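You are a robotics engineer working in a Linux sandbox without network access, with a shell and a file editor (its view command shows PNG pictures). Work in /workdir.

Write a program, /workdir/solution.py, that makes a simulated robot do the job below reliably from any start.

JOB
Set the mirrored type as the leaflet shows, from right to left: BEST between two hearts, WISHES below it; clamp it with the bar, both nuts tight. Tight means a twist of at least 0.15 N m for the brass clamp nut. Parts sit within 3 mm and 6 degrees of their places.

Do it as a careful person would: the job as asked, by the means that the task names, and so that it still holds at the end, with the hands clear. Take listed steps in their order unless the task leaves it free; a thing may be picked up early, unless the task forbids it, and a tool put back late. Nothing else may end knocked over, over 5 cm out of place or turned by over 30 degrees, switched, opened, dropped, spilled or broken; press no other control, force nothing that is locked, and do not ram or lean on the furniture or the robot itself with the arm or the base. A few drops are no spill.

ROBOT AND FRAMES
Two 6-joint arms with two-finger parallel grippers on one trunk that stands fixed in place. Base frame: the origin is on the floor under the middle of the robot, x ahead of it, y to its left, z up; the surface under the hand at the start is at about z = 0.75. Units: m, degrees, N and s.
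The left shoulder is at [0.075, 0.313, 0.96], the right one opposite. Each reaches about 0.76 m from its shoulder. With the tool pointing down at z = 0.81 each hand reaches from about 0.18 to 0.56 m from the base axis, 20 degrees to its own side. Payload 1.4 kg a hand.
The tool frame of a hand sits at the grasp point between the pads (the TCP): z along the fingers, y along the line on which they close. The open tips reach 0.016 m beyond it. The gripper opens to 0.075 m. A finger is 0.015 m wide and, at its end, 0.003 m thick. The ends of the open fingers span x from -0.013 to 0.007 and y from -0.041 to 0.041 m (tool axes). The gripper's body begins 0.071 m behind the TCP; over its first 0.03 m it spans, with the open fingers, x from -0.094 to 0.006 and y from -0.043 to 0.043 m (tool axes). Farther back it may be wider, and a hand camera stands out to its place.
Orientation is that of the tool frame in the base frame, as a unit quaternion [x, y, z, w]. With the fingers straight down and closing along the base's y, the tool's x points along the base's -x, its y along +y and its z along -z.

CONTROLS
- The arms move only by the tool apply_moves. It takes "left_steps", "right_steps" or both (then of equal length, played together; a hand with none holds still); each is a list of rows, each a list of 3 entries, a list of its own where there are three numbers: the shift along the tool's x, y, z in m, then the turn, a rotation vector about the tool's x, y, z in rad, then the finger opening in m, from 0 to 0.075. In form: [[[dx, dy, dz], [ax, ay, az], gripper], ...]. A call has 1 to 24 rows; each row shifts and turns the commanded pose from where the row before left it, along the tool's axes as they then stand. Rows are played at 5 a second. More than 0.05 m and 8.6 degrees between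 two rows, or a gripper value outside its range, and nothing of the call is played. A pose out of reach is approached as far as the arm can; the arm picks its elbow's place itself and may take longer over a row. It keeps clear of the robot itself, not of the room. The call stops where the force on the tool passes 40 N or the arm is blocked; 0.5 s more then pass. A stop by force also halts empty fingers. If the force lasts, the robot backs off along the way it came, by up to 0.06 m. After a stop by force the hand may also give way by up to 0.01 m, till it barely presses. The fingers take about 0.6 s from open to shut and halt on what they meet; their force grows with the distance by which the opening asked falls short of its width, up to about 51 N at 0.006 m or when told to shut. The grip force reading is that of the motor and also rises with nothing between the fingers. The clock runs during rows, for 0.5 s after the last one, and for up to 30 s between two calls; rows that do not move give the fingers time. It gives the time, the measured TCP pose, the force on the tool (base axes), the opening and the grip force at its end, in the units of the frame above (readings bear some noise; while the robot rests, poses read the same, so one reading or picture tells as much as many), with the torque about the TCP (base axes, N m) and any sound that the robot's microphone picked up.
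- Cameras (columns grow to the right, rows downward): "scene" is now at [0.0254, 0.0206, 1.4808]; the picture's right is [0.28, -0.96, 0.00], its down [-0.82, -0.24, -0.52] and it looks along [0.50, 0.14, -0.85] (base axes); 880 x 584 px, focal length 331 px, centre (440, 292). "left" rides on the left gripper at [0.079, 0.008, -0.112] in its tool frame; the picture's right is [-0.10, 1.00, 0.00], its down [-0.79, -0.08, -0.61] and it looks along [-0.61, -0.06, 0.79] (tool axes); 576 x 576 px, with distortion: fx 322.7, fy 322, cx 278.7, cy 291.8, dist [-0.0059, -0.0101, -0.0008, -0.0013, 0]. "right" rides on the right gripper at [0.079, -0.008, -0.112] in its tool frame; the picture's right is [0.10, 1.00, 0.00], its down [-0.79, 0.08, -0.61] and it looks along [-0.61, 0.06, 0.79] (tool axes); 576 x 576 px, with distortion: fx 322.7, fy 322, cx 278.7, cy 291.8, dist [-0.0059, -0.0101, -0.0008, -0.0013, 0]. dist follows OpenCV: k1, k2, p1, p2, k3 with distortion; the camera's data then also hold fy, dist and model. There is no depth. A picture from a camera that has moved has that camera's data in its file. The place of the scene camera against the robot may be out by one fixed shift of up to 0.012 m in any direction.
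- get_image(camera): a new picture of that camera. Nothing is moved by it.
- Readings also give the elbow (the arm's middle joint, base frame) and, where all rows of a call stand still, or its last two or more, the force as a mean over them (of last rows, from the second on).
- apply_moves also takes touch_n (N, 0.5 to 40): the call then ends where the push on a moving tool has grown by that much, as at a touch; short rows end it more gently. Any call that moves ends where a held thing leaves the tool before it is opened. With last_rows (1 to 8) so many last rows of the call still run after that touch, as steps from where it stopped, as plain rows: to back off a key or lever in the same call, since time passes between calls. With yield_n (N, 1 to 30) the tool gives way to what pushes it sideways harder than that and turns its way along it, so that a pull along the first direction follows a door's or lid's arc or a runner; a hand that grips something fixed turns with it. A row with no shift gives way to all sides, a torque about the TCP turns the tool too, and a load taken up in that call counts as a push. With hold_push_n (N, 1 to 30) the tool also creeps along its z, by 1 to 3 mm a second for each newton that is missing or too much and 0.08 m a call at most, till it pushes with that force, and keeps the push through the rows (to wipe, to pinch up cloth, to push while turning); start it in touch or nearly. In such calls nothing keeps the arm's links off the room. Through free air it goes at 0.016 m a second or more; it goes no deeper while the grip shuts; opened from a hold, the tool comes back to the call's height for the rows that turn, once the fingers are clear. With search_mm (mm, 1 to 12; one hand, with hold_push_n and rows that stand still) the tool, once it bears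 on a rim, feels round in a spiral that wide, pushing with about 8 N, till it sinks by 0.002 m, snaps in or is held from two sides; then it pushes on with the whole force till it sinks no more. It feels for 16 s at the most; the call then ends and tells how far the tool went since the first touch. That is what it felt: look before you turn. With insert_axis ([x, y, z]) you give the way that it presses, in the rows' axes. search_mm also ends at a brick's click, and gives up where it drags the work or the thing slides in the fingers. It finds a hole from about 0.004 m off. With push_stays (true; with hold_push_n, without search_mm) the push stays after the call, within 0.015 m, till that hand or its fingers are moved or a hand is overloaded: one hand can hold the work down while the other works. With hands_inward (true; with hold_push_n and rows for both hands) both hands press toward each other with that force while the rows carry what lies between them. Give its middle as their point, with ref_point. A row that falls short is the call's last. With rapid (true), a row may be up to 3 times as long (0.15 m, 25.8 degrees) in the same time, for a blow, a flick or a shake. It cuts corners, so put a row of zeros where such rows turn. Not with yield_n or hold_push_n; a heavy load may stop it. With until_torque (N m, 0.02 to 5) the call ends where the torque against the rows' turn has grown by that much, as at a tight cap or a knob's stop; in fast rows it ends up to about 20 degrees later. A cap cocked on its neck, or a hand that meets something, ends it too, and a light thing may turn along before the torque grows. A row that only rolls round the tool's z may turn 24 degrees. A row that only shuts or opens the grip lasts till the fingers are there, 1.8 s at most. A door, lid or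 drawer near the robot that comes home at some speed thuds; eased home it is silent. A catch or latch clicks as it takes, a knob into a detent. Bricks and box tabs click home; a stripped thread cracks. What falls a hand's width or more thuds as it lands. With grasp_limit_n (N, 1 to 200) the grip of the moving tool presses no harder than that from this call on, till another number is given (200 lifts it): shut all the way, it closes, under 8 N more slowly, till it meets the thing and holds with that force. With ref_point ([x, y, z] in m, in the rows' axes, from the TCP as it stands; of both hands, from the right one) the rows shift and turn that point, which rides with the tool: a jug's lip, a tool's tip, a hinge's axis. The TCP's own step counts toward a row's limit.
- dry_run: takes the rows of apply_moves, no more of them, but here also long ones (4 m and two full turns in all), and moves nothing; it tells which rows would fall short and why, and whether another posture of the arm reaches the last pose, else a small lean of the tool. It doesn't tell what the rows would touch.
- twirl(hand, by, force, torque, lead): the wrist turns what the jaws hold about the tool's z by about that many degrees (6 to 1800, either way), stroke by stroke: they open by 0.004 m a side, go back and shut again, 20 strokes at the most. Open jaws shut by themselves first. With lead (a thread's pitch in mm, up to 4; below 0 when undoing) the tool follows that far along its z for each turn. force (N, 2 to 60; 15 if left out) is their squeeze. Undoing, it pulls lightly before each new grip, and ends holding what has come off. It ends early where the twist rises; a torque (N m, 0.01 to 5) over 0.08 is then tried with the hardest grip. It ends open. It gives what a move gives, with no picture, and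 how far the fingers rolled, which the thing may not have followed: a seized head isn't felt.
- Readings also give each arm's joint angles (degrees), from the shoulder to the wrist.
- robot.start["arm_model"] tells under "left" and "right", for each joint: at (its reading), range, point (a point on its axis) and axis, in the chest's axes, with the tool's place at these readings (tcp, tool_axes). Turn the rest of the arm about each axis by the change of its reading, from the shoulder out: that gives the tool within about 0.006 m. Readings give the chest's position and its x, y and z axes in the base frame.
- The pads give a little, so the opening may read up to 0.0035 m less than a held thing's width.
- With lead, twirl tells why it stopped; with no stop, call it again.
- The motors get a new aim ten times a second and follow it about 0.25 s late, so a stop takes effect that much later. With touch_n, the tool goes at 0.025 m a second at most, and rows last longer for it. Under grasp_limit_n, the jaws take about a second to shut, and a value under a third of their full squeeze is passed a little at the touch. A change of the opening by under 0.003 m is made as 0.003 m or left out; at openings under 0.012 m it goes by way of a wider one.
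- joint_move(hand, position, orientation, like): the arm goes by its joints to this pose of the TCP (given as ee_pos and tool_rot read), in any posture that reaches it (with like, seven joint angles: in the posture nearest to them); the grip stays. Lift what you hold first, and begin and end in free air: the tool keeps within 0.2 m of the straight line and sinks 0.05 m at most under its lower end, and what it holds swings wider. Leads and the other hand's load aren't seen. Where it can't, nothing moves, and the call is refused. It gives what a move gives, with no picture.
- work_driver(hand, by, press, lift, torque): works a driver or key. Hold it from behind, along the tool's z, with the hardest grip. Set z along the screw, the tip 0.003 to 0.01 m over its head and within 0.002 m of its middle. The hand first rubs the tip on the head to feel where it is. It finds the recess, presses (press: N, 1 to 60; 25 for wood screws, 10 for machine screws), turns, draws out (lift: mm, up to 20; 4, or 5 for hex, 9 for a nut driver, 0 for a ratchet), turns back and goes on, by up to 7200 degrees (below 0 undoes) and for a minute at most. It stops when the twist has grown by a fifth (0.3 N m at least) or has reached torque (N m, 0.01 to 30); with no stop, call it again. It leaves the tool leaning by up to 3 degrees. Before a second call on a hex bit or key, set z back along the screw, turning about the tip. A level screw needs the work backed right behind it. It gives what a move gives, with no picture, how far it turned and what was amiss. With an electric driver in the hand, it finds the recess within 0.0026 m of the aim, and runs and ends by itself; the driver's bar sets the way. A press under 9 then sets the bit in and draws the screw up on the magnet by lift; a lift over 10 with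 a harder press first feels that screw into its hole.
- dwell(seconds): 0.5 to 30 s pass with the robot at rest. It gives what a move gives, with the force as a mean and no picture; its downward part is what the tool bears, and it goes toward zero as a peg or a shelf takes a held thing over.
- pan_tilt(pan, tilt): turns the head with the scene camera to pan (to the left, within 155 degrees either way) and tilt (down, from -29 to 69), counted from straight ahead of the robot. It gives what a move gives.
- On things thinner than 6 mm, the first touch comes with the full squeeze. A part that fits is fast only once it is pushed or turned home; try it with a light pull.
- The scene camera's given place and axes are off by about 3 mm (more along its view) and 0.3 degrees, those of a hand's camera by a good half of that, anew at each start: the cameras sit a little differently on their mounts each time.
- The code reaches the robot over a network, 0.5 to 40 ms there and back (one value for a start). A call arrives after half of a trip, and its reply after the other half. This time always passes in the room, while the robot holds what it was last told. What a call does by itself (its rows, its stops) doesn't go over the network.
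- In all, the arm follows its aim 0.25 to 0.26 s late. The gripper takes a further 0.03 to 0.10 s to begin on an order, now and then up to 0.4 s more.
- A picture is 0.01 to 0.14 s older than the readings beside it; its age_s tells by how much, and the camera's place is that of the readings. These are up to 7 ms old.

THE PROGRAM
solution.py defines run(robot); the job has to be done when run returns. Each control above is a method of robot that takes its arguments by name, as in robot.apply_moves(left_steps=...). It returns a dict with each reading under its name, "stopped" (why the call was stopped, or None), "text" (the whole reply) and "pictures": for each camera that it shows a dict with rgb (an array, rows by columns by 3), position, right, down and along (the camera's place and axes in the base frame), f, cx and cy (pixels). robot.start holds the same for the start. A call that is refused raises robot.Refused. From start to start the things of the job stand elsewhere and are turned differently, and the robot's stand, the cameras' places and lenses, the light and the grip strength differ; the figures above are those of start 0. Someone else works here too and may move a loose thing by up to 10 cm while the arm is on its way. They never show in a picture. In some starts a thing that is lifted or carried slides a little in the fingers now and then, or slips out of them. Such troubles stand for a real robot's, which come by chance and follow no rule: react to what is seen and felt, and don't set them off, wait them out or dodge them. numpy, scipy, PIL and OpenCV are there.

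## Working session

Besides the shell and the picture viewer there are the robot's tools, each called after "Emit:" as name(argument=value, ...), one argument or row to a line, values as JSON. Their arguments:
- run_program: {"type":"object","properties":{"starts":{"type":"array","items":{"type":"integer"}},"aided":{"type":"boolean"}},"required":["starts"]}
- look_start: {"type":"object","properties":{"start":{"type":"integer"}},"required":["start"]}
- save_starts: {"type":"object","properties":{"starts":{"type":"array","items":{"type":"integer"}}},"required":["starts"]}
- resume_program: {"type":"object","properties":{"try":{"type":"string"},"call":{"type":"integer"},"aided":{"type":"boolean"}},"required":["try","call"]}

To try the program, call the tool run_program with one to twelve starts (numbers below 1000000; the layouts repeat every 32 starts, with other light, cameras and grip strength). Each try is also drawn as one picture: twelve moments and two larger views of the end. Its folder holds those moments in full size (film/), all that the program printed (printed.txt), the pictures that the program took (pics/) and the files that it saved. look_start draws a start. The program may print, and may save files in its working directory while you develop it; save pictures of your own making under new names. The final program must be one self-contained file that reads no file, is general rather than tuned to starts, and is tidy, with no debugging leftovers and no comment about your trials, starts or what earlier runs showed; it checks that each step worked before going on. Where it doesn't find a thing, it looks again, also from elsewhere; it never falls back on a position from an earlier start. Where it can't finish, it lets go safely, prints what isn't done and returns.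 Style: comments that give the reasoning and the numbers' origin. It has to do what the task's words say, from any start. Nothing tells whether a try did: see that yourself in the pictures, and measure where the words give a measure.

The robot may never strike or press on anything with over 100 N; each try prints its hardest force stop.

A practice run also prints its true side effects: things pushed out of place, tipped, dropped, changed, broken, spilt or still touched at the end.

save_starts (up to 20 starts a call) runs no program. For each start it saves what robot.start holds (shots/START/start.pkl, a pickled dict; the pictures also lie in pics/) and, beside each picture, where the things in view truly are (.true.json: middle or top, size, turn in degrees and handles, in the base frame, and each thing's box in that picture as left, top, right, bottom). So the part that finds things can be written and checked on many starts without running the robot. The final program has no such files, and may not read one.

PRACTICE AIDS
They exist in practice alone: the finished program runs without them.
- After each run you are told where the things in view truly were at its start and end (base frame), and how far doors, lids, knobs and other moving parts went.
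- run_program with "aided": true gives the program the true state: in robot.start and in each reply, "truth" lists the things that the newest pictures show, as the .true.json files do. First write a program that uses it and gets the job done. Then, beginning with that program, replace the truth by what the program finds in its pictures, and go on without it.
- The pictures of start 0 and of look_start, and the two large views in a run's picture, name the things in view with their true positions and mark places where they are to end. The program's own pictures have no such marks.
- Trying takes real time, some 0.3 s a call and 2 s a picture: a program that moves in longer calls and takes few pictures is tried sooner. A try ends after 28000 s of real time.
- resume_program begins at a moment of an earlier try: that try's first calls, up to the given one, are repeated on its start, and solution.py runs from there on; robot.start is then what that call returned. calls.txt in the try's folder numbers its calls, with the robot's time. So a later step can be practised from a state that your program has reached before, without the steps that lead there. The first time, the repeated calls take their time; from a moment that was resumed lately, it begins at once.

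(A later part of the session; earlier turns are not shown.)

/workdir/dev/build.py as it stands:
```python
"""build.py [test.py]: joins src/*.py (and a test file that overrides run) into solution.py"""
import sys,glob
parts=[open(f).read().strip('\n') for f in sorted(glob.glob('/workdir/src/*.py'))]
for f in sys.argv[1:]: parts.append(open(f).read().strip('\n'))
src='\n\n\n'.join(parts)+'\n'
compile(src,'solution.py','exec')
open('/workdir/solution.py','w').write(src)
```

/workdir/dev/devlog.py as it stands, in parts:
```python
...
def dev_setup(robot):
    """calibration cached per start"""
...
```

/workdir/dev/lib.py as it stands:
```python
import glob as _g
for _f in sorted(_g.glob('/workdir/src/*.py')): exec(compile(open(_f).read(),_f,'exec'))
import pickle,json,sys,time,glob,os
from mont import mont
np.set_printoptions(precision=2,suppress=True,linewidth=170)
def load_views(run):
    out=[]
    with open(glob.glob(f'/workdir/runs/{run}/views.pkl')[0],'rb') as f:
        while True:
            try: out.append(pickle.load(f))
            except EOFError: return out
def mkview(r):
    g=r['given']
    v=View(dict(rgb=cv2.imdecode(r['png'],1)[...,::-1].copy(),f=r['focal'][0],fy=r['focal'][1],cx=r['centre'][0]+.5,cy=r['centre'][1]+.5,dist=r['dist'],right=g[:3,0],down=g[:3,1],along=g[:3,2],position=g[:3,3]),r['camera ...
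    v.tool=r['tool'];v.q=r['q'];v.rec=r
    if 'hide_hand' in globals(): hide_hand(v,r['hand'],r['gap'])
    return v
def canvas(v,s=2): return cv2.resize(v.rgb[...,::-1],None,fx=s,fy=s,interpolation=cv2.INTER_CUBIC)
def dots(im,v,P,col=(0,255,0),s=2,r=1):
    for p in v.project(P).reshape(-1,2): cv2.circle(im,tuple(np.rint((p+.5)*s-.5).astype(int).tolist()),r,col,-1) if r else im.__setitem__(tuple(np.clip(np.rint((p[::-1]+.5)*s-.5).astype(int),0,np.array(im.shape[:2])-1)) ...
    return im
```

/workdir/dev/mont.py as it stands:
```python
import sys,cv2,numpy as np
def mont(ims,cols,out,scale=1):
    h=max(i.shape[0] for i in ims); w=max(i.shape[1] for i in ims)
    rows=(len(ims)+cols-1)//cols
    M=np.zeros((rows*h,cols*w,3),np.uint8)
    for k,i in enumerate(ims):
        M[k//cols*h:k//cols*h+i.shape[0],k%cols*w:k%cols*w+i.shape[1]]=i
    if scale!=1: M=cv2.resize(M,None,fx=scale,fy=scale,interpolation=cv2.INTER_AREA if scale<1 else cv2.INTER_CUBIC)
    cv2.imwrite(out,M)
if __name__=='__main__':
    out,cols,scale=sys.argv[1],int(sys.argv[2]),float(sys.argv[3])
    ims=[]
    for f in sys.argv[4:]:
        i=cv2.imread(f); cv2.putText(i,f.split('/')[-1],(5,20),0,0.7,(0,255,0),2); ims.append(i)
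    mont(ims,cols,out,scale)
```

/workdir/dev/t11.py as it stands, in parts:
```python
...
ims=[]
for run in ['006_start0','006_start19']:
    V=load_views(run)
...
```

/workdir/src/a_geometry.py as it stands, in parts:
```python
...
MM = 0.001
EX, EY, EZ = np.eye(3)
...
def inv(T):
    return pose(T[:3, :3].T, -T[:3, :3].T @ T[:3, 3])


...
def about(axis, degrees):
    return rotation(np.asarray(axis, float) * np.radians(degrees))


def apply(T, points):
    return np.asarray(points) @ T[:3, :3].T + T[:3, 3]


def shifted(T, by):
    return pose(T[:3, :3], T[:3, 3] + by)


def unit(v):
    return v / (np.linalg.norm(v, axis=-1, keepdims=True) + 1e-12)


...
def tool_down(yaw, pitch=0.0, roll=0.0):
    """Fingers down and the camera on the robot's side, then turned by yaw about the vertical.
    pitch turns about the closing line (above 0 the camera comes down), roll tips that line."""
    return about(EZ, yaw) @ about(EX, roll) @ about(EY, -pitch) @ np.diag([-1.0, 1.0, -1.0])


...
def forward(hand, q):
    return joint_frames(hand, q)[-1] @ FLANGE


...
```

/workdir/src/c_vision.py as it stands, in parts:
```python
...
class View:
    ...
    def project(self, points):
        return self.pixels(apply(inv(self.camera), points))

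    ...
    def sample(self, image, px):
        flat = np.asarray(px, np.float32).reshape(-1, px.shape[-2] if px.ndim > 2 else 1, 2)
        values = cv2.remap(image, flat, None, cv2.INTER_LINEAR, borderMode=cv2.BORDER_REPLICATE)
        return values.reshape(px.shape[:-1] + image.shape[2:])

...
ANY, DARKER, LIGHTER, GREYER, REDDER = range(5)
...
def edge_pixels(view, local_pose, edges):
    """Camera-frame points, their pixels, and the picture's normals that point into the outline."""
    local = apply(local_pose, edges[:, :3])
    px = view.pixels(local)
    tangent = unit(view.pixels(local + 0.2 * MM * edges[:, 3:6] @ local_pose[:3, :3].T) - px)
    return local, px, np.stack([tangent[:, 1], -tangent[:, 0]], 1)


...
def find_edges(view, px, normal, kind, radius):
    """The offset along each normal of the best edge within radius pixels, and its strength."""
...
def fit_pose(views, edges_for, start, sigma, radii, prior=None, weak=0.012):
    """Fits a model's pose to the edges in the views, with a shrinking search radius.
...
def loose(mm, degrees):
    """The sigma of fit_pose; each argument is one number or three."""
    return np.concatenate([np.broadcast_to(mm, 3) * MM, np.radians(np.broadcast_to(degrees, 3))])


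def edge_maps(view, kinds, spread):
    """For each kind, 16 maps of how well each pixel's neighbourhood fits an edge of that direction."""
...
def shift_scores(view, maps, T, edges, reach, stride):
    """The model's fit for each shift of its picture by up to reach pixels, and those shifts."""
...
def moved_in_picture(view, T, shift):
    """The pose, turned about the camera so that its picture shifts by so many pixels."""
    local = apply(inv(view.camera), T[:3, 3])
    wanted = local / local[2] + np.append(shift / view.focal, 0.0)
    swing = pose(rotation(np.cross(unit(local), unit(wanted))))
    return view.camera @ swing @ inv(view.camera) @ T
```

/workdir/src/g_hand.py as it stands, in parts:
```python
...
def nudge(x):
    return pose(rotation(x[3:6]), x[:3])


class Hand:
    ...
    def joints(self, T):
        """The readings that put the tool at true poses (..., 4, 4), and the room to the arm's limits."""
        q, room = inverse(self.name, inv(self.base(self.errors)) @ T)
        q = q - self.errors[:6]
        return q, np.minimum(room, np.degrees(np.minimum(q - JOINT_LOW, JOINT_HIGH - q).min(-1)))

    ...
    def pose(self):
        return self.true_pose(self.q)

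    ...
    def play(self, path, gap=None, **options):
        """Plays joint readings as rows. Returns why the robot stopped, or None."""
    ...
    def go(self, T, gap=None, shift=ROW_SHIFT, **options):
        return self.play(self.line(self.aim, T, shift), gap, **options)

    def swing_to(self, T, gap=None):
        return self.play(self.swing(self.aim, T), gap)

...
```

View /tmp/a.png

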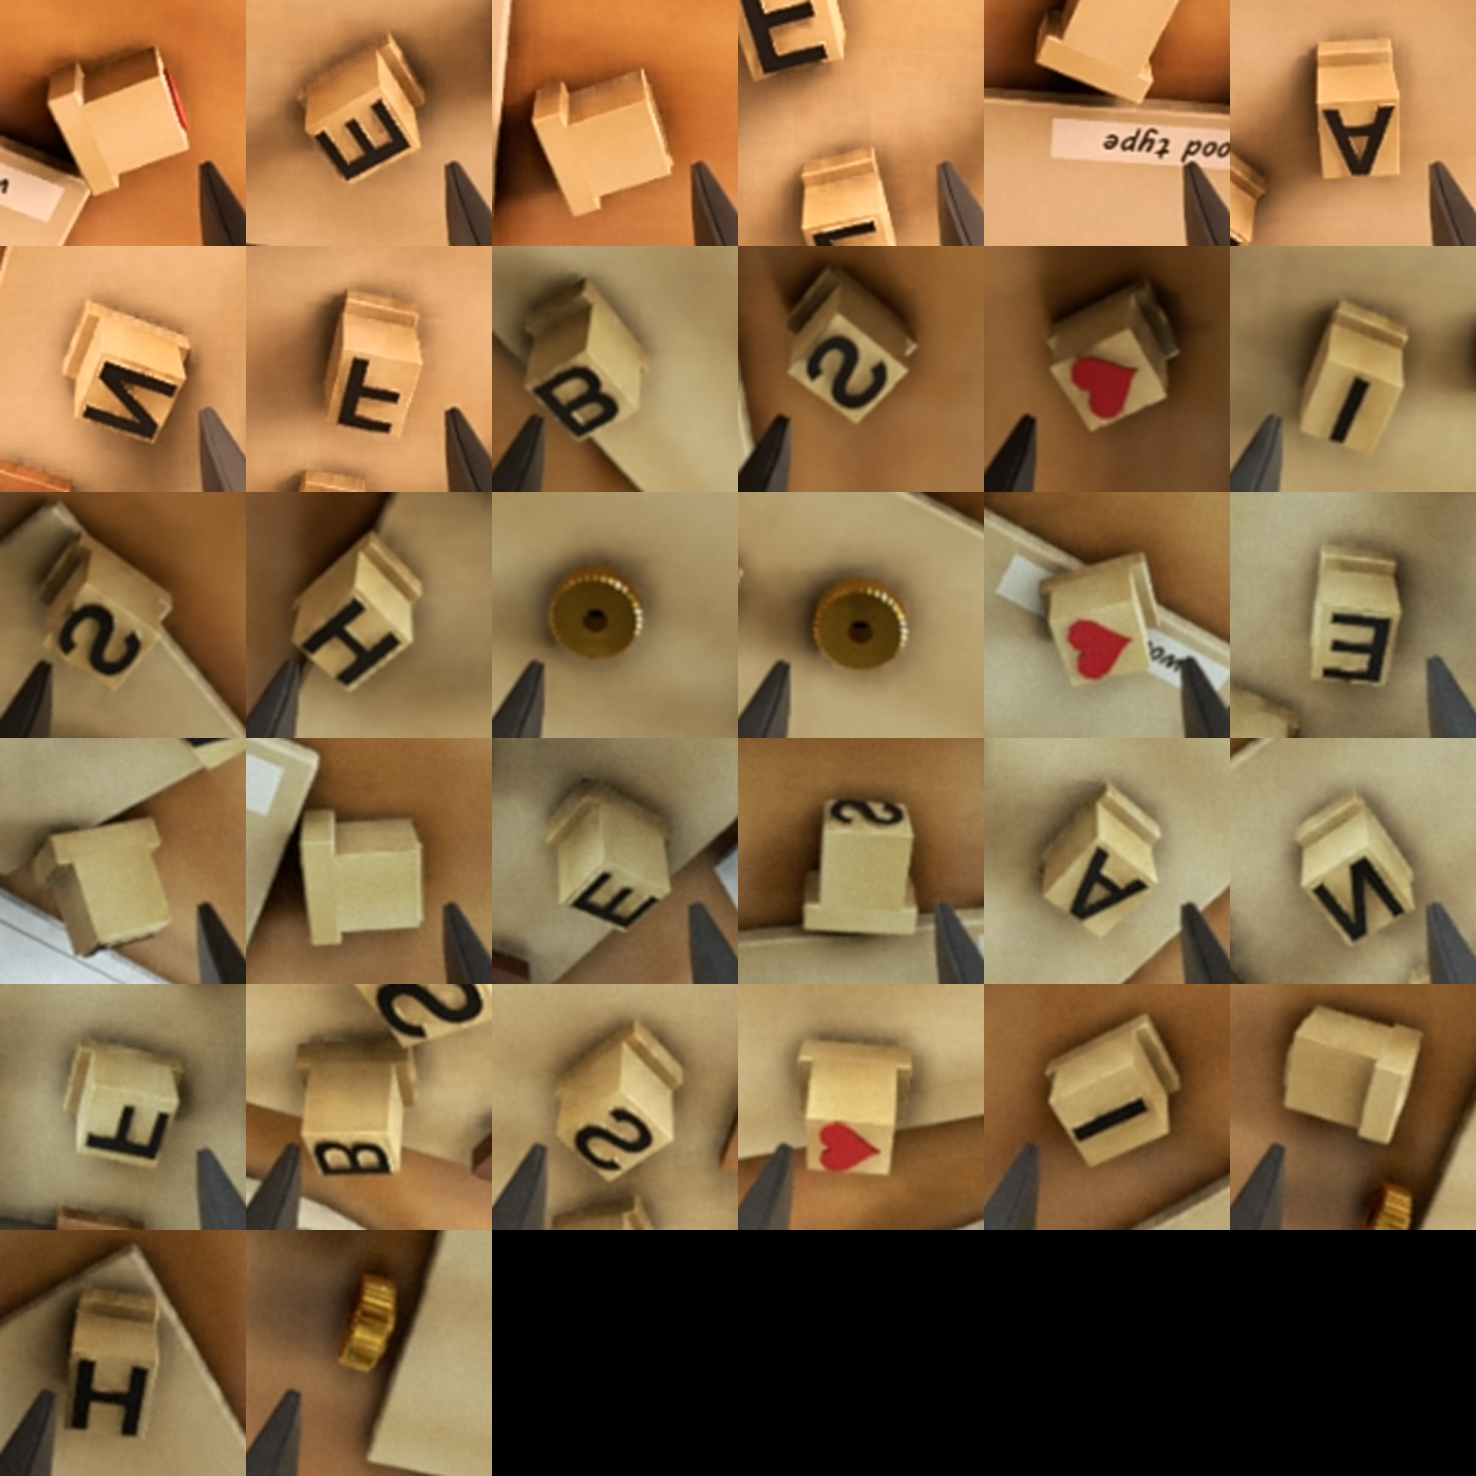

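View /tmp/b.png

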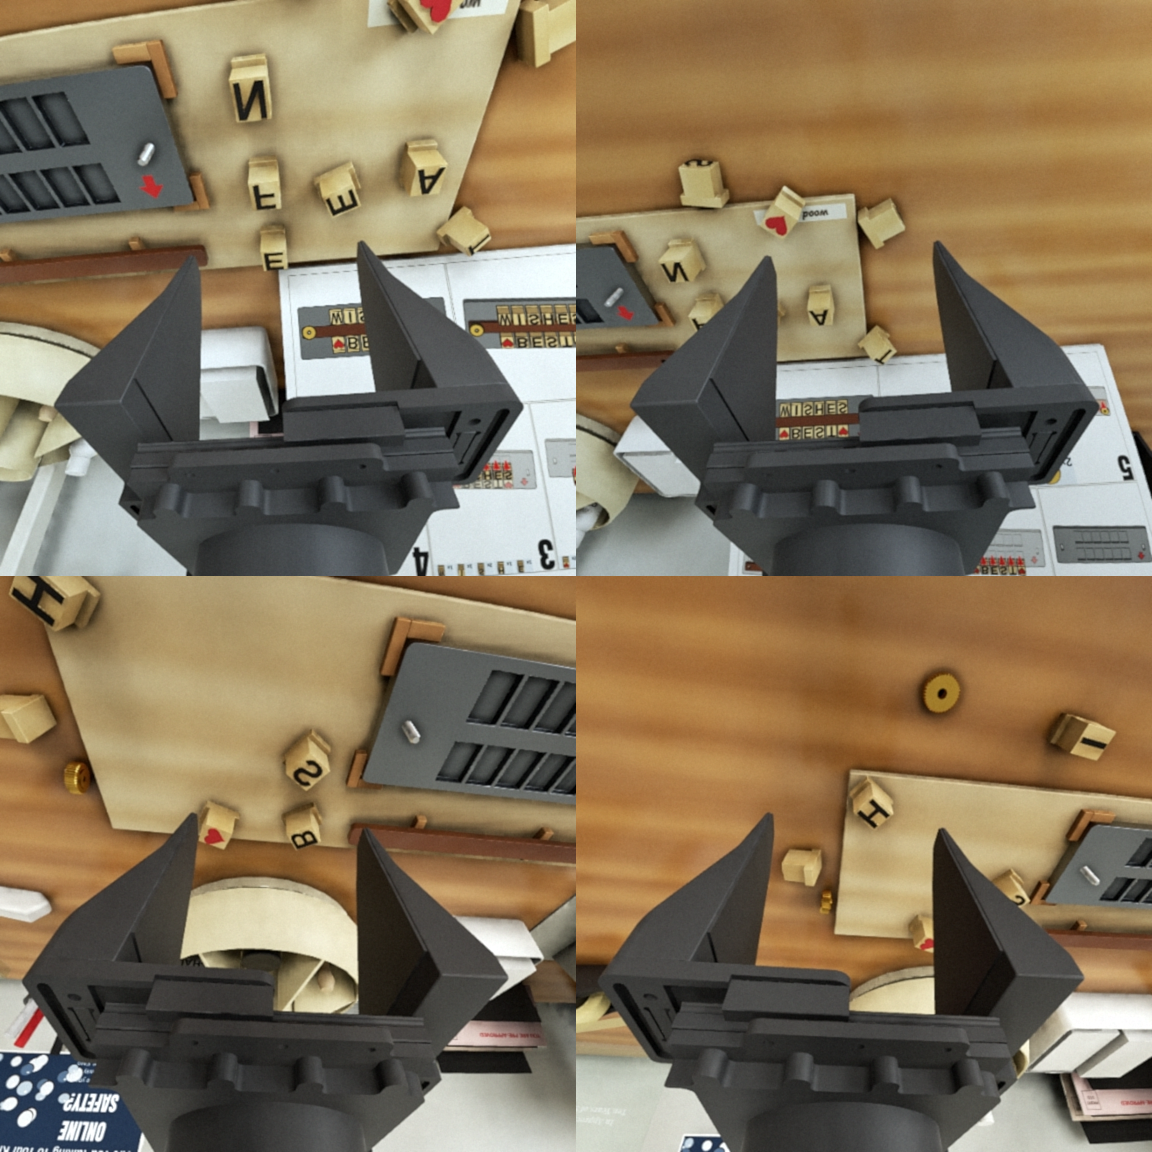

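```bash
cd /workdir/dev && cat > t12.py <<'EOF'
from lib import *
from scipy.optimize import least_squares
def model(fx=15,fy=10,bx=11,by=10,fh=6,top=14,step=1.5):
    out=[]
    o=np.array([[fx,-15],[fx,-15+fh],[bx,-15+fh],[bx,top],[-bx,top],[-bx,-15+fh],[-fx,-15+fh],[-fx,-15]])*MM
    lab=[]
    for s in (1,-1):
        c=np.column_stack([o[:,0],np.full(8,s*fy*MM),o[:,1]])
        for k in range(8):
            n={0:2,1:2,2:9,3:9,4:9,5:2,6:2,7:12}[k]
            a,b=c[k],c[(k+1)%8];t=np.linspace(.2,.8,n)[:,None] if n<3 else np.linspace(.1,.9,n)[:,None]
            out.append(np.column_stack([a+t*(b-a),np.tile(np.append(unit(b-a),0),(n,1))]))
    for p in o:
        t=np.linspace(-.8,.8,8)*fy*MM
        out.append(np.column_stack([np.full(8,p[0]),t,np.full(8,p[1]),np.tile([0,1,0,0],(8,1))]))
    return np.concatenate(out),[(np.array([-fx,-fy,-15])*MM,np.array([fx,fy,-15+fh])*MM),(np.array([-bx,-by,-15])*MM,np.array([bx,by,top])*MM)]
def vis(E,boxes,eye):
    d=eye-E[:,:3]+1e-9;ok=np.ones(len(E),bool)
    for lo,hi in boxes:
        a,b=(lo+.1*MM-E[:,:3])/d,(hi-.1*MM-E[:,:3])/d
        ok&=~((np.minimum(a,b).max(1)<np.maximum(a,b).min(1))&(np.maximum(a,b).min(1)>0))
    return ok
E0,B0=model()
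fits=[];ims=[]
for run in ['006_start0','006_start2','006_start13','006_start19']:
    V=load_views(run);C=pickle.load(open(f'../runs/{run}/C.pkl','rb'))['C']
    for r in V:
        if not(r['tag'].startswith('close') and 'block' in r['tag']): continue
        v=mkview(r);v.free=(v.light>np.log(40)).astype(np.uint8)|1
        p=apply(v.tool,r['mount'][:3,3]+0.19*np.array([-np.sin(np.radians(26)),0,np.cos(np.radians(26))]))
        maps=edge_maps(v,(ANY,),1);best=[]
        for st,R0,dz in (('up',np.eye(3),.015),('side',about(EX,90),.010),('front',about(EY,100),.0135)):
          for yaw in range(0,180 if st=='up' else 360,8):
            T=pose(about(EZ,yaw)@R0,p)
            E=E0[vis(E0,B0,apply(inv(T),v.camera[:3,3]))]
            sc,sh=shift_scores(v,maps,T,E,14,1);d,rr=np.unravel_index(sc.argmax(),sc.shape)
            best.append((sc.max(),st,moved_in_picture(v,T,sh[[rr,d]])))
        best.sort(key=lambda b:-b[0]);res=[]
        for sc,st,T in best[:5]:
            T,share,n=fit_pose([v],lambda eye:E0[vis(E0,B0,eye)],T,loose(6,4),(4,3,2,2));res.append((share,st,T,sc))
        share,st,T,sc=max(res,key=lambda f:f[0])
        print(run,r['tag'],st,round(sc,2),round(share,2),(T[:3,3]-p)*1000)
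        if share>0.6: fits.append((v,T,st,r['tag']))
        x,y=np.rint(v.project(T[:3,3])).astype(int)
        im=canvas(v,3);dots(im,v,apply(T,E0[vis(E0,B0,apply(inv(T),v.camera[:3,3])),:3]),s=3,r=1)
        ims.append(im[max(y*3-130,0):y*3+130,x*3-130:x*3+130])
mont(ims[:30],6,'/tmp/a.png')
pickle.dump([(v.rec,T,st,tag) for v,T,st,tag in fits],open('/tmp/fits.pkl','wb'))
P=np.array([15,10,11,6,14.])
for it in range(3):
    mk=lambda P:model(P[0],P[1],P[2],P[1],P[3],P[4])
    E,B=mk(P);data=[]
    for v,T,st,tag in fits:
        ok=vis(E,B,apply(inv(T),v.camera[:3,3]));loc,px,n=edge_pixels(v,inv(v.camera)@T,E[ok])
        o,s=find_edges(v,px,n,E[ok,6],2);g=s>0.02;data.append((v,T,np.flatnonzero(ok)[g],(px+o[:,None]*n)[g],n[g]))
    def res(x):
        Pp=np.array([15,x[0],x[1],x[2],x[3]]);E,_=mk(Pp);out=[]
        for k,(v,T,i,t,n) in enumerate(data):
            d=x[4+6*k:10+6*k];out.append(((v.project(apply(T@nudge(d*[MM,MM,MM,.02,.02,.02]),E[i,:3]))-t)*n).sum(1));out.append(d*.1)
        return np.concatenate(out)
    x=least_squares(res,np.concatenate([P[1:],np.zeros(6*len(data))]),loss='cauchy',f_scale=.4,max_nfev=8).x
    P[1:]=x[:4];print(P,np.median(abs(res(x))))
    fits=[(v,T@nudge(x[4+6*k:10+6*k]*[MM,MM,MM,.02,.02,.02]),st,tag) for k,(v,T,st,tag) in enumerate(fits)]
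pickle.dump([(v.rec,T,st,tag) for v,T,st,tag in fits],open('/tmp/fits.pkl','wb'))
EOF
time python3 t12.py | cut -c1-100 | tail -40
```

```text
006_start2 close letter a type block up 0.92 0.92 [ 4.43 -0.12  2.31]
006_start2 close letter b type block up 0.91 0.97 [-0.05 -2.44 -4.59]
006_start2 close letter s type block up 0.83 0.96 [-0.65  5.1  -7.01]
006_start2 close heart type block up 0.79 0.85 [ 2.75  1.43 -7.06]
006_start2 close letter i type block up 0.93 0.97 [-5.17  3.83 -5.96]
006_start2 close letter s type block side 0.82 0.79 [-1.56  0.98 -6.2 ]
006_start2 close letter h type block front 0.81 0.7 [-3.22 -4.11  1.03]
006_start13 close heart type block side 0.84 0.81 [ 4.49  1.23 -3.56]
006_start13 close letter e type block side 0.72 0.71 [-0.33 -2.34 -2.75]
006_start13 close letter t type block up 0.84 0.86 [ 1.82 -4.54 -3.99]
006_start13 close letter w type block side 0.79 0.71 [ 4.31 -0.36  0.3 ]
006_start13 close letter e type block up 0.87 0.82 [ 3.91 -2.7  -5.35]
006_start13 close letter s type block side 0.83 0.89 [ 3.33  3.56 -1.01]
006_start13 close letter n type block up 0.86 0.85 [ 0.59 -0.16 -1.83]
006_start13 close letter f type block up 0.89 0.91 [ 0.85  1.46 -3.39]
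006_start13 close letter a type block up 0.79 0.88 [ 3.46  1.53 -1.21]
006_start13 close letter b type block up 0.9 0.94 [-2.75 -5.42 -5.51]
006_start13 close letter s type block up 0.91 0.91 [ 0.73  3.24 -5.67]
006_start13 close heart type block up 0.84 0.97 [-3.16  1.3  -5.43]
006_start13 close letter i type block up 0.93 0.98 [-0.8   4.96 -4.27]
006_start13 close letter s type block up 0.9 0.89 [-2.04 -0.65 -6.84]
006_start13 close letter h type block up 0.79 0.84 [9.92 4.54 4.57]
006_start19 close heart type block up 0.86 0.85 [ 2.89 -0.59 -2.24]
006_start19 close letter e type block up 0.87 0.85 [ 0.73 -2.86 -0.57]
006_start19 close letter t type block front 0.63 0.67 [ 5.84 -2.18  4.24]
006_start19 close letter w type block side 0.89 0.88 [3.66 0.07 0.46]
006_start19 close letter e type block up 0.77 0.72 [ 0.33 -2.25 -5.21]
006_start19 close letter s type block side 0.88 0.91 [ 1.49 -0.17 -1.97]
006_start19 close letter a type block up 0.73 0.87 [ 4.78  0.73 -6.72]
006_start19 close letter n type block up 0.83 0.86 [ 3.95 -1.83 -1.96]
006_start19 close letter f type block up 0.83 0.77 [ 0.09 -1.14 -5.47]
006_start19 close letter b type block up 0.81 0.86 [ 6.03 -2.14 -2.34]
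006_start19 close letter s type block up 0.85 0.9 [ 3.11  0.28 -4.89]
006_start19 close heart type block up 0.83 0.85 [ 3.76 -4.53 -3.65]
006_start19 close letter i type block up 0.83 0.86 [-2.84  3.14  0.37]
006_start19 close letter s type block front 0.78 0.81 [-7.02 -3.17 -5.46]
006_start19 close letter h type block up 0.88 0.88 [ 3.83 -0.6   7.42]
[15.   10.03 10.96  6.68 14.  ] 0.20820586000330488
[15.   10.06 11.01  7.14 14.1 ] 0.19121873117830304
[15.   10.1  11.1   7.66 14.23] 0.1948627945937775
real	0m41.750s
user	0m46.948s
sys	0m1.723s
```

View /tmp/a.png

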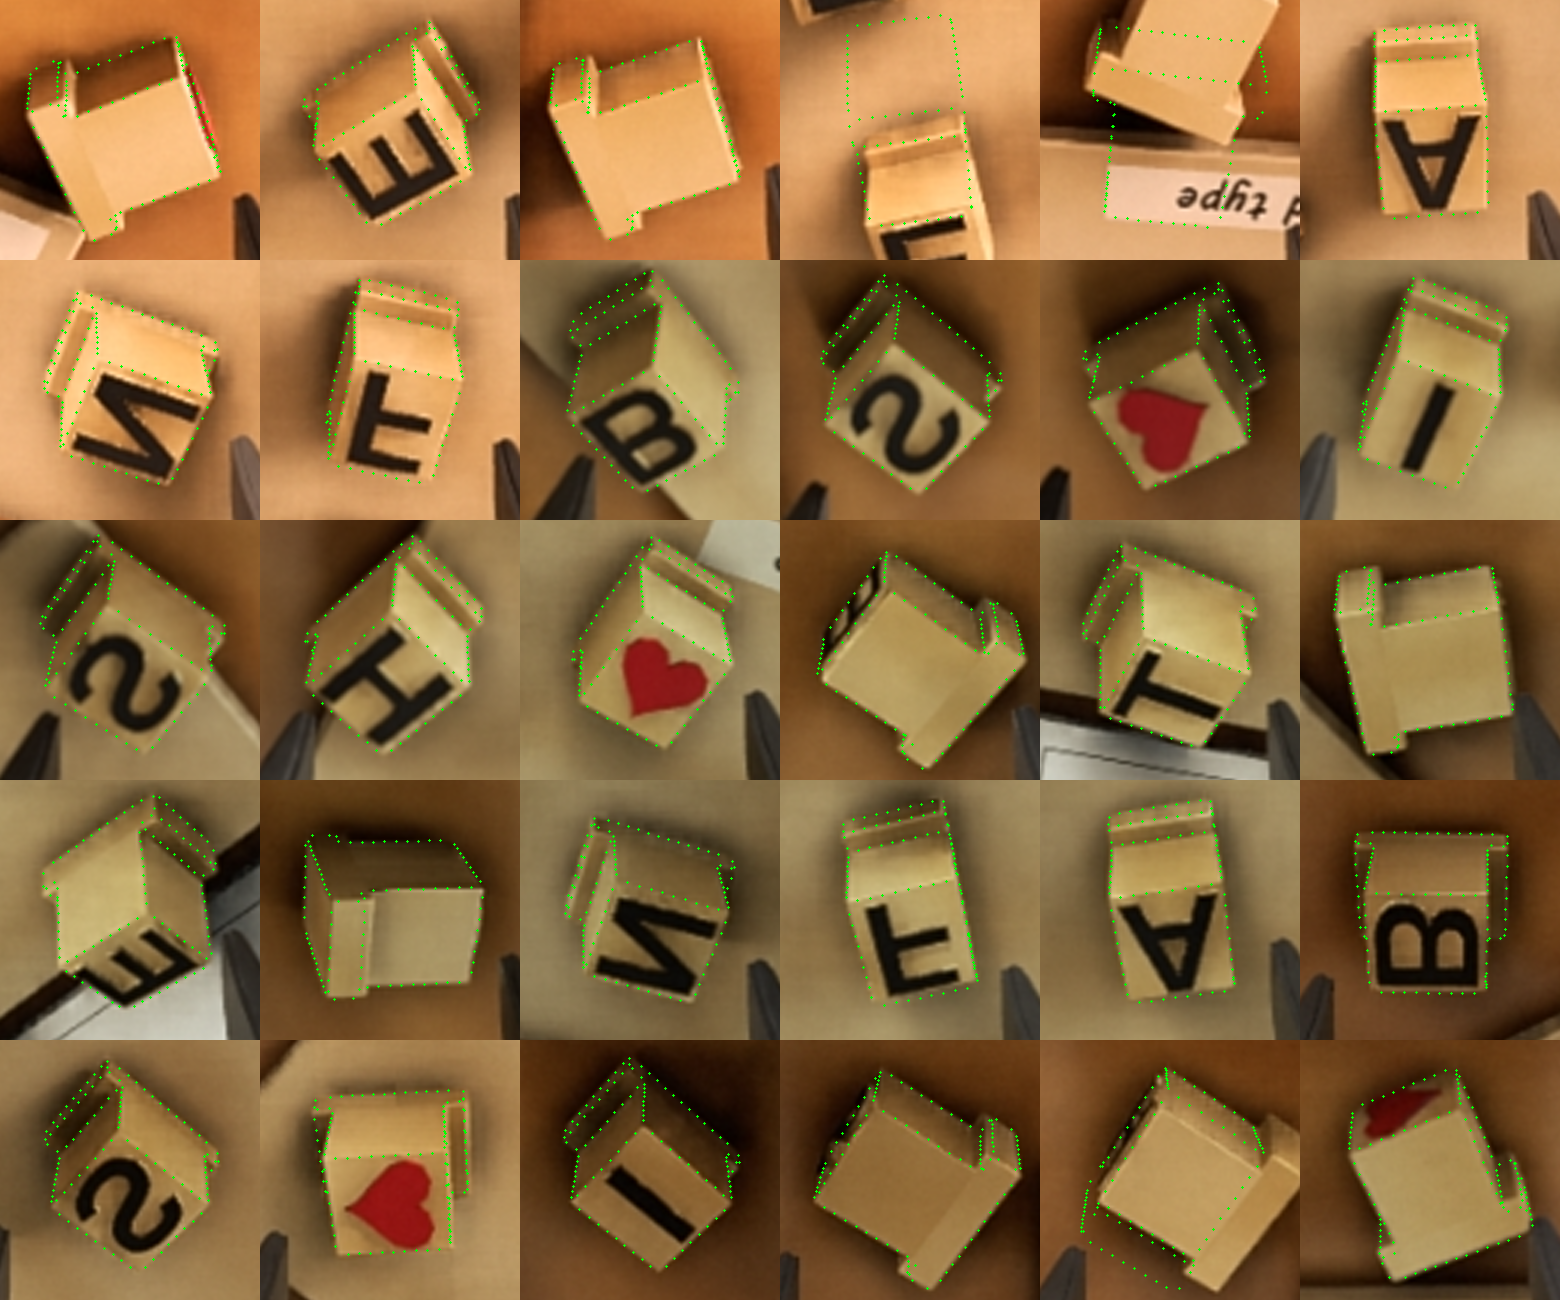

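```bash
cd /workdir/dev && sed -i 's/fh=6,top=14/fh=8,top=14.2/; s/P=np.array(\[15,10,11,6,14.\])/P=np.array([15,10,11,8,14.2])/' t12.py && python3 t12.py | tail -3 && cat > t13.py <<'EOF'
from lib import *
F=pickle.load(open('/tmp/fits.pkl','rb'))
ims=[]
g=(np.arange(-60,60)+.5)*0.2*MM
for rec,T,st,tag in F:
    if st!='up': continue
    v=mkview(rec)
    if T[2,2]>.995: print(rec['hand'][0],round(T[2,3]*1000,1),end='; ')
    P=np.stack(np.broadcast_arrays(-g[:,None],-g[None,:],0.015),-1)
    im=v.sample(v.rgb,v.project(apply(T,P)))[...,::-1].copy();ims.append(im)
mont(ims,11,'/tmp/a.png')
EOF
python3 t13.py
```

```text
[15.   10.11 11.13  8.   14.28] 0.18680011611248307
[15.   10.16 11.18  8.06 14.38] 0.18769524024608453
[15.   10.17 11.19  8.06 14.41] 0.18686313552494904
l 765.2; l 765.6; l 765.6; l 762.6; r 769.2; r 758.5; r 758.2; r 765.4; r 770.8; r 768.9; l 764.8; l 767.0; l 766.8; l 761.4; l 767.1; l 768.7; r 756.1; r 765.7; r 763.7; r 754.8; l 768.0; l 768.0; l 765.9; l 767.6; l 766.9; r 766.1; r 756.2; r 765.6; r 756.5; r 765.2; l 763.9; l 767.9; l 765.4; l 766.5; l 765.9; r 770.1; r 767.8; r 771.4; r 758.8; 
```

View /tmp/a.png

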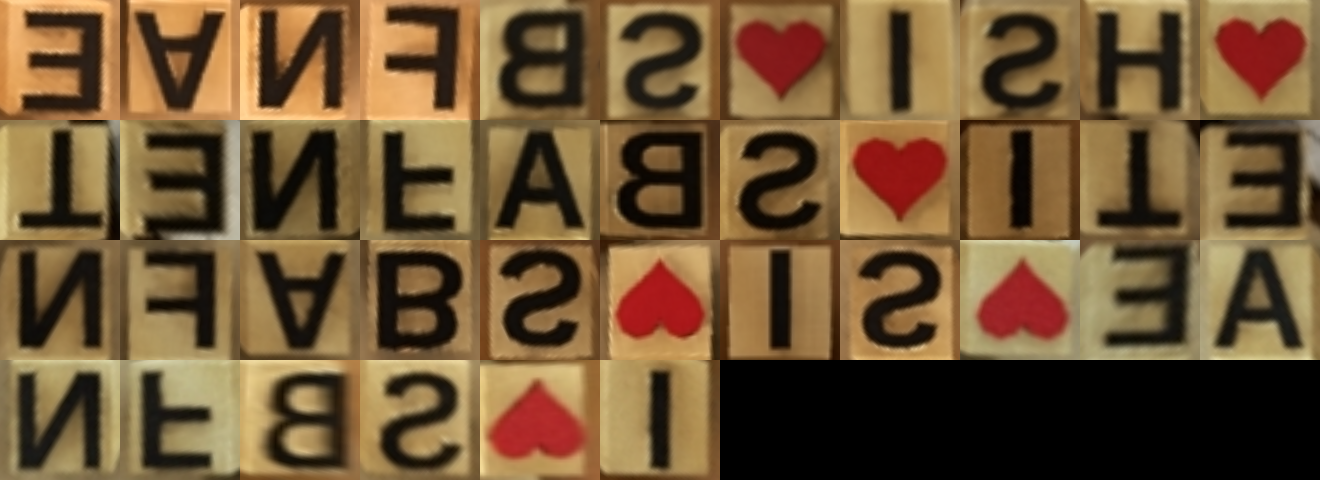

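```bash
cd /workdir/dev && cat > t14.py <<'EOF'
from lib import *
src=open('t12.py').read();exec(src[src.index('def model'):src.index('fits=[];')])
F=pickle.load(open('/tmp/fits.pkl','rb'))
out=[]
for run in ['006_start0','006_start2','006_start13','006_start19']:
    R=load_views(run);V=[mkview(r) for r in R];C=pickle.load(open(f'../runs/{run}/C.pkl','rb'))['C']
    for rec,T,st,tag in F:
        if st!='up' or T[2,2]<.99 or not any(r['clock']==rec['clock'] and np.allclose(r['camera'],rec['camera']) for r in R): continue
        cam=rec['camera'][:3,3];T=T.copy();T[:3,3]+=unit(cam-T[:3,3])*.006
        rays=[]
        for v in V:
            if v.rec['hand']!=rec['hand']: continue
            px=v.project(T[:3,3]);d=np.linalg.norm(v.camera[:3,3]-T[:3,3])
            if not(30<px[0]<546 and 30<px[1]<235 and d<0.33): continue
            Tv,share,n=fit_pose([v],lambda eye:E0[vis(E0,B0,eye)],T,loose(5,2),(5,4,3,2,2))
            if share>.75: rays.append((v.camera[:3,3],Tv[:3,3]))
        if len(rays)<3: continue
        A=sum(np.eye(3)-np.outer(unit(p-c),unit(p-c)) for c,p in rays);b=sum((np.eye(3)-np.outer(unit(p-c),unit(p-c)))@c for c,p in rays)
        X=np.linalg.solve(A,b)
        if np.linalg.eigvalsh(A)[0]>.3: print(run,tag[6:15],rec['hand'][0],len(rays),(X*1000).round(1),'scale',np.median([np.linalg.norm(X-c)/np.linalg.norm(p-c) for c,p in rays]).round(3))
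EOF
python3 t14.py
```

```text
006_start0 letter n  l 6 [420.4 223.1 770.9] scale 0.988
006_start0 heart typ r 10 [ 243.9 -137.3  761.4] scale 0.996
006_start0 letter i  r 6 [ 432.5 -211.7  772.5] scale 0.988
006_start2 heart typ l 5 [426.  280.8 773. ] scale 0.981
006_start2 letter a  l 6 [493.5 327.  773.2] scale 0.981
006_start2 letter b  r 5 [ 349.2 -223.7  760.9] scale 0.999
006_start13 letter n  l 7 [431.6 221.5 771.2] scale 0.997
006_start13 letter a  l 6 [492.6 330.6 773. ] scale 0.983
006_start13 letter s  r 3 [ 318.9 -201.9  761.6] scale 0.989
006_start19 heart typ l 5 [451.9 259.  769. ] scale 0.998
006_start19 letter n  l 7 [485.  164.3 772.1] scale 0.987
006_start19 letter s  r 5 [ 541.1 -185.6  773.4] scale 0.985
006_start19 letter i  r 4 [ 398.3 -184.3  763.2] scale 0.997
```

```bash
cd /workdir
cat > dev/x_hyst.py <<'EOF'
def run(robot):
    H,C=dev_setup(robot)
    h=H['left'];log=[]
    rng=np.random.default_rng(0)
    def rec(tag): log.append((tag,h.command.copy(),{k:v for k,v in h.reply.items() if k not in('pictures','truth')}))
    T0=pose(tool_down(-90,20),apply(C,[0,0.03,0.06]))
    h.swing_to(T0,0.03);rec('start')
    q0=h.joints(T0)[0]
    for k in range(14):
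        h.play([q0+np.radians(rng.uniform(-2,2,6))]*2);rec('rand')
    for s in list(range(8))+list(range(8,-6,-1)):
        h.play([q0+np.radians(0.15*s)]);rec('ramp')
    for k in range(4):
        h.play([q0+np.radians(0.15*s)]);rec('still')
    # stops
    T1=pose(tool_down(-45,0),[0.33,0.12,0.80])
    h.swing_to(T1,0.0);rec('above')
    for k in range(3):
        before=h.command.copy()
        h.go(shifted(T1,[0,0,-0.05]),shift=0.005,touch_n=4);rec('touch')
        h.play([h.q]) if 0 else None
        h.reply=robot.apply_moves(left_steps=[[[0,0,0],[0,0,0],0.0]]*2);rec('zero')
        h.go(T1);rec('up')
    h.go(shifted(T1,[0,0,-0.025]));rec('near')
    h.reply=robot.apply_moves(left_steps=[[[0,0,0],[0,0,0],0.0]]*12,hold_push_n=6);rec('push')
    h.reply=robot.apply_moves(left_steps=[[[0,0,0],[0,0,0],0.0]]*2);rec('zero')
    h.go(T1);rec('up')
    R=forward('left',h.joints(T1)[0])
    h.reply=robot.joint_move(hand='left',position=R[:3,3].tolist(),orientation=Rotation.from_matrix(R[:3,:3]).as_quat().tolist());h.command=R;rec('joint_move')
    h.go(shifted(T1,[0,0,-0.02]));rec('down');h.go(T1);rec('up')
    for z in (20,25,30,35,40,45,50):
        h.go(shifted(T1,[0,0,-z*MM]));rec('press%d'%z)
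    h.go(T1);rec('up')
    pickle.dump(log,open('log.pkl','wb'))
EOF
python3 dev/build.py dev/devlog.py dev/x_hyst.py
```

```text
(no output)
```

Emit:
run_program(
  starts=[0],
  aided=true,
)

```text
start 0: the program ran to its end; ended at 64 s after 68 calls; force stops 0; side effects: none; picture: runs/008_start0/film.png
truly, at the start (base frame, m): heart type block middle [0.367, 0.367, 0.76], turned 137.0 degrees; letter b type block middle [0.557, -0.202, 0.774], turned 0.0 degrees; letter e type block middle [0.519, 0.284, 0.774], turned 43.0 degrees; letter s type block middle [0.357, -0.13, 0.765], turned -133.0 degrees; letter t type block middle [0.448, 0.399, 0.76], turned -176.0 degrees; heart type block middle [0.254, -0.139, 0.765], turned -60.0 degrees; letter w type block middle [0.567, 0.391, 0.76], turned 109.0 degrees; letter i type block middle [0.439, -0.214, 0.774], turned -100.0 degrees; letter s type block middle [0.394, -0.264, 0.774], turned 16.0 degrees; letter h type block middle [0.451, -0.287, 0.774], turned 69.0 degrees; letter e type block middle [0.549, 0.22, 0.774], turned -90.0 degrees; letter s type block middle [0.364, 0.301, 0.76], turned -14.0 degrees; clamp bar middle [0.551, 0.04, 0.771], turned -90.0 degrees; brass clamp nut middle [0.499, -0.152, 0.764], turned 17.0 degrees; brass clamp nut middle [0.424, -0.169, 0.764], turned -164.0 degrees; letter a type block middle [0.489, 0.33, 0.774], turned -90.0 degrees
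truly, at the end (base frame, m): heart type block middle [0.367, 0.367, 0.76], turned 137.0 degrees; letter b type block middle [0.557, -0.202, 0.774], turned 0.0 degrees; letter e type block middle [0.519, 0.284, 0.774], turned 43.0 degrees; letter s type block middle [0.357, -0.13, 0.765], turned -133.0 degrees; letter t type block middle [0.448, 0.399, 0.76], turned -176.0 degrees; heart type block middle [0.254, -0.139, 0.765], turned -60.0 degrees; letter w type block middle [0.567, 0.391, 0.76], turned 109.0 degrees; letter i type block middle [0.439, -0.214, 0.774], turned -100.0 degrees; letter s type block middle [0.394, -0.264, 0.774], turned 16.0 degrees; letter h type block middle [0.451, -0.287, 0.774], turned 69.0 degrees; letter e type block middle [0.549, 0.22, 0.774], turned -90.0 degrees; letter s type block middle [0.364, 0.301, 0.76], turned -14.0 degrees; clamp bar middle [0.551, 0.04, 0.771], turned -90.0 degrees; brass clamp nut middle [0.499, -0.152, 0.764], turned 17.0 degrees; brass clamp nut middle [0.424, -0.169, 0.764], turned -164.0 degrees; letter n type block middle [0.429, 0.22, 0.774], turned -90.0 degrees
```

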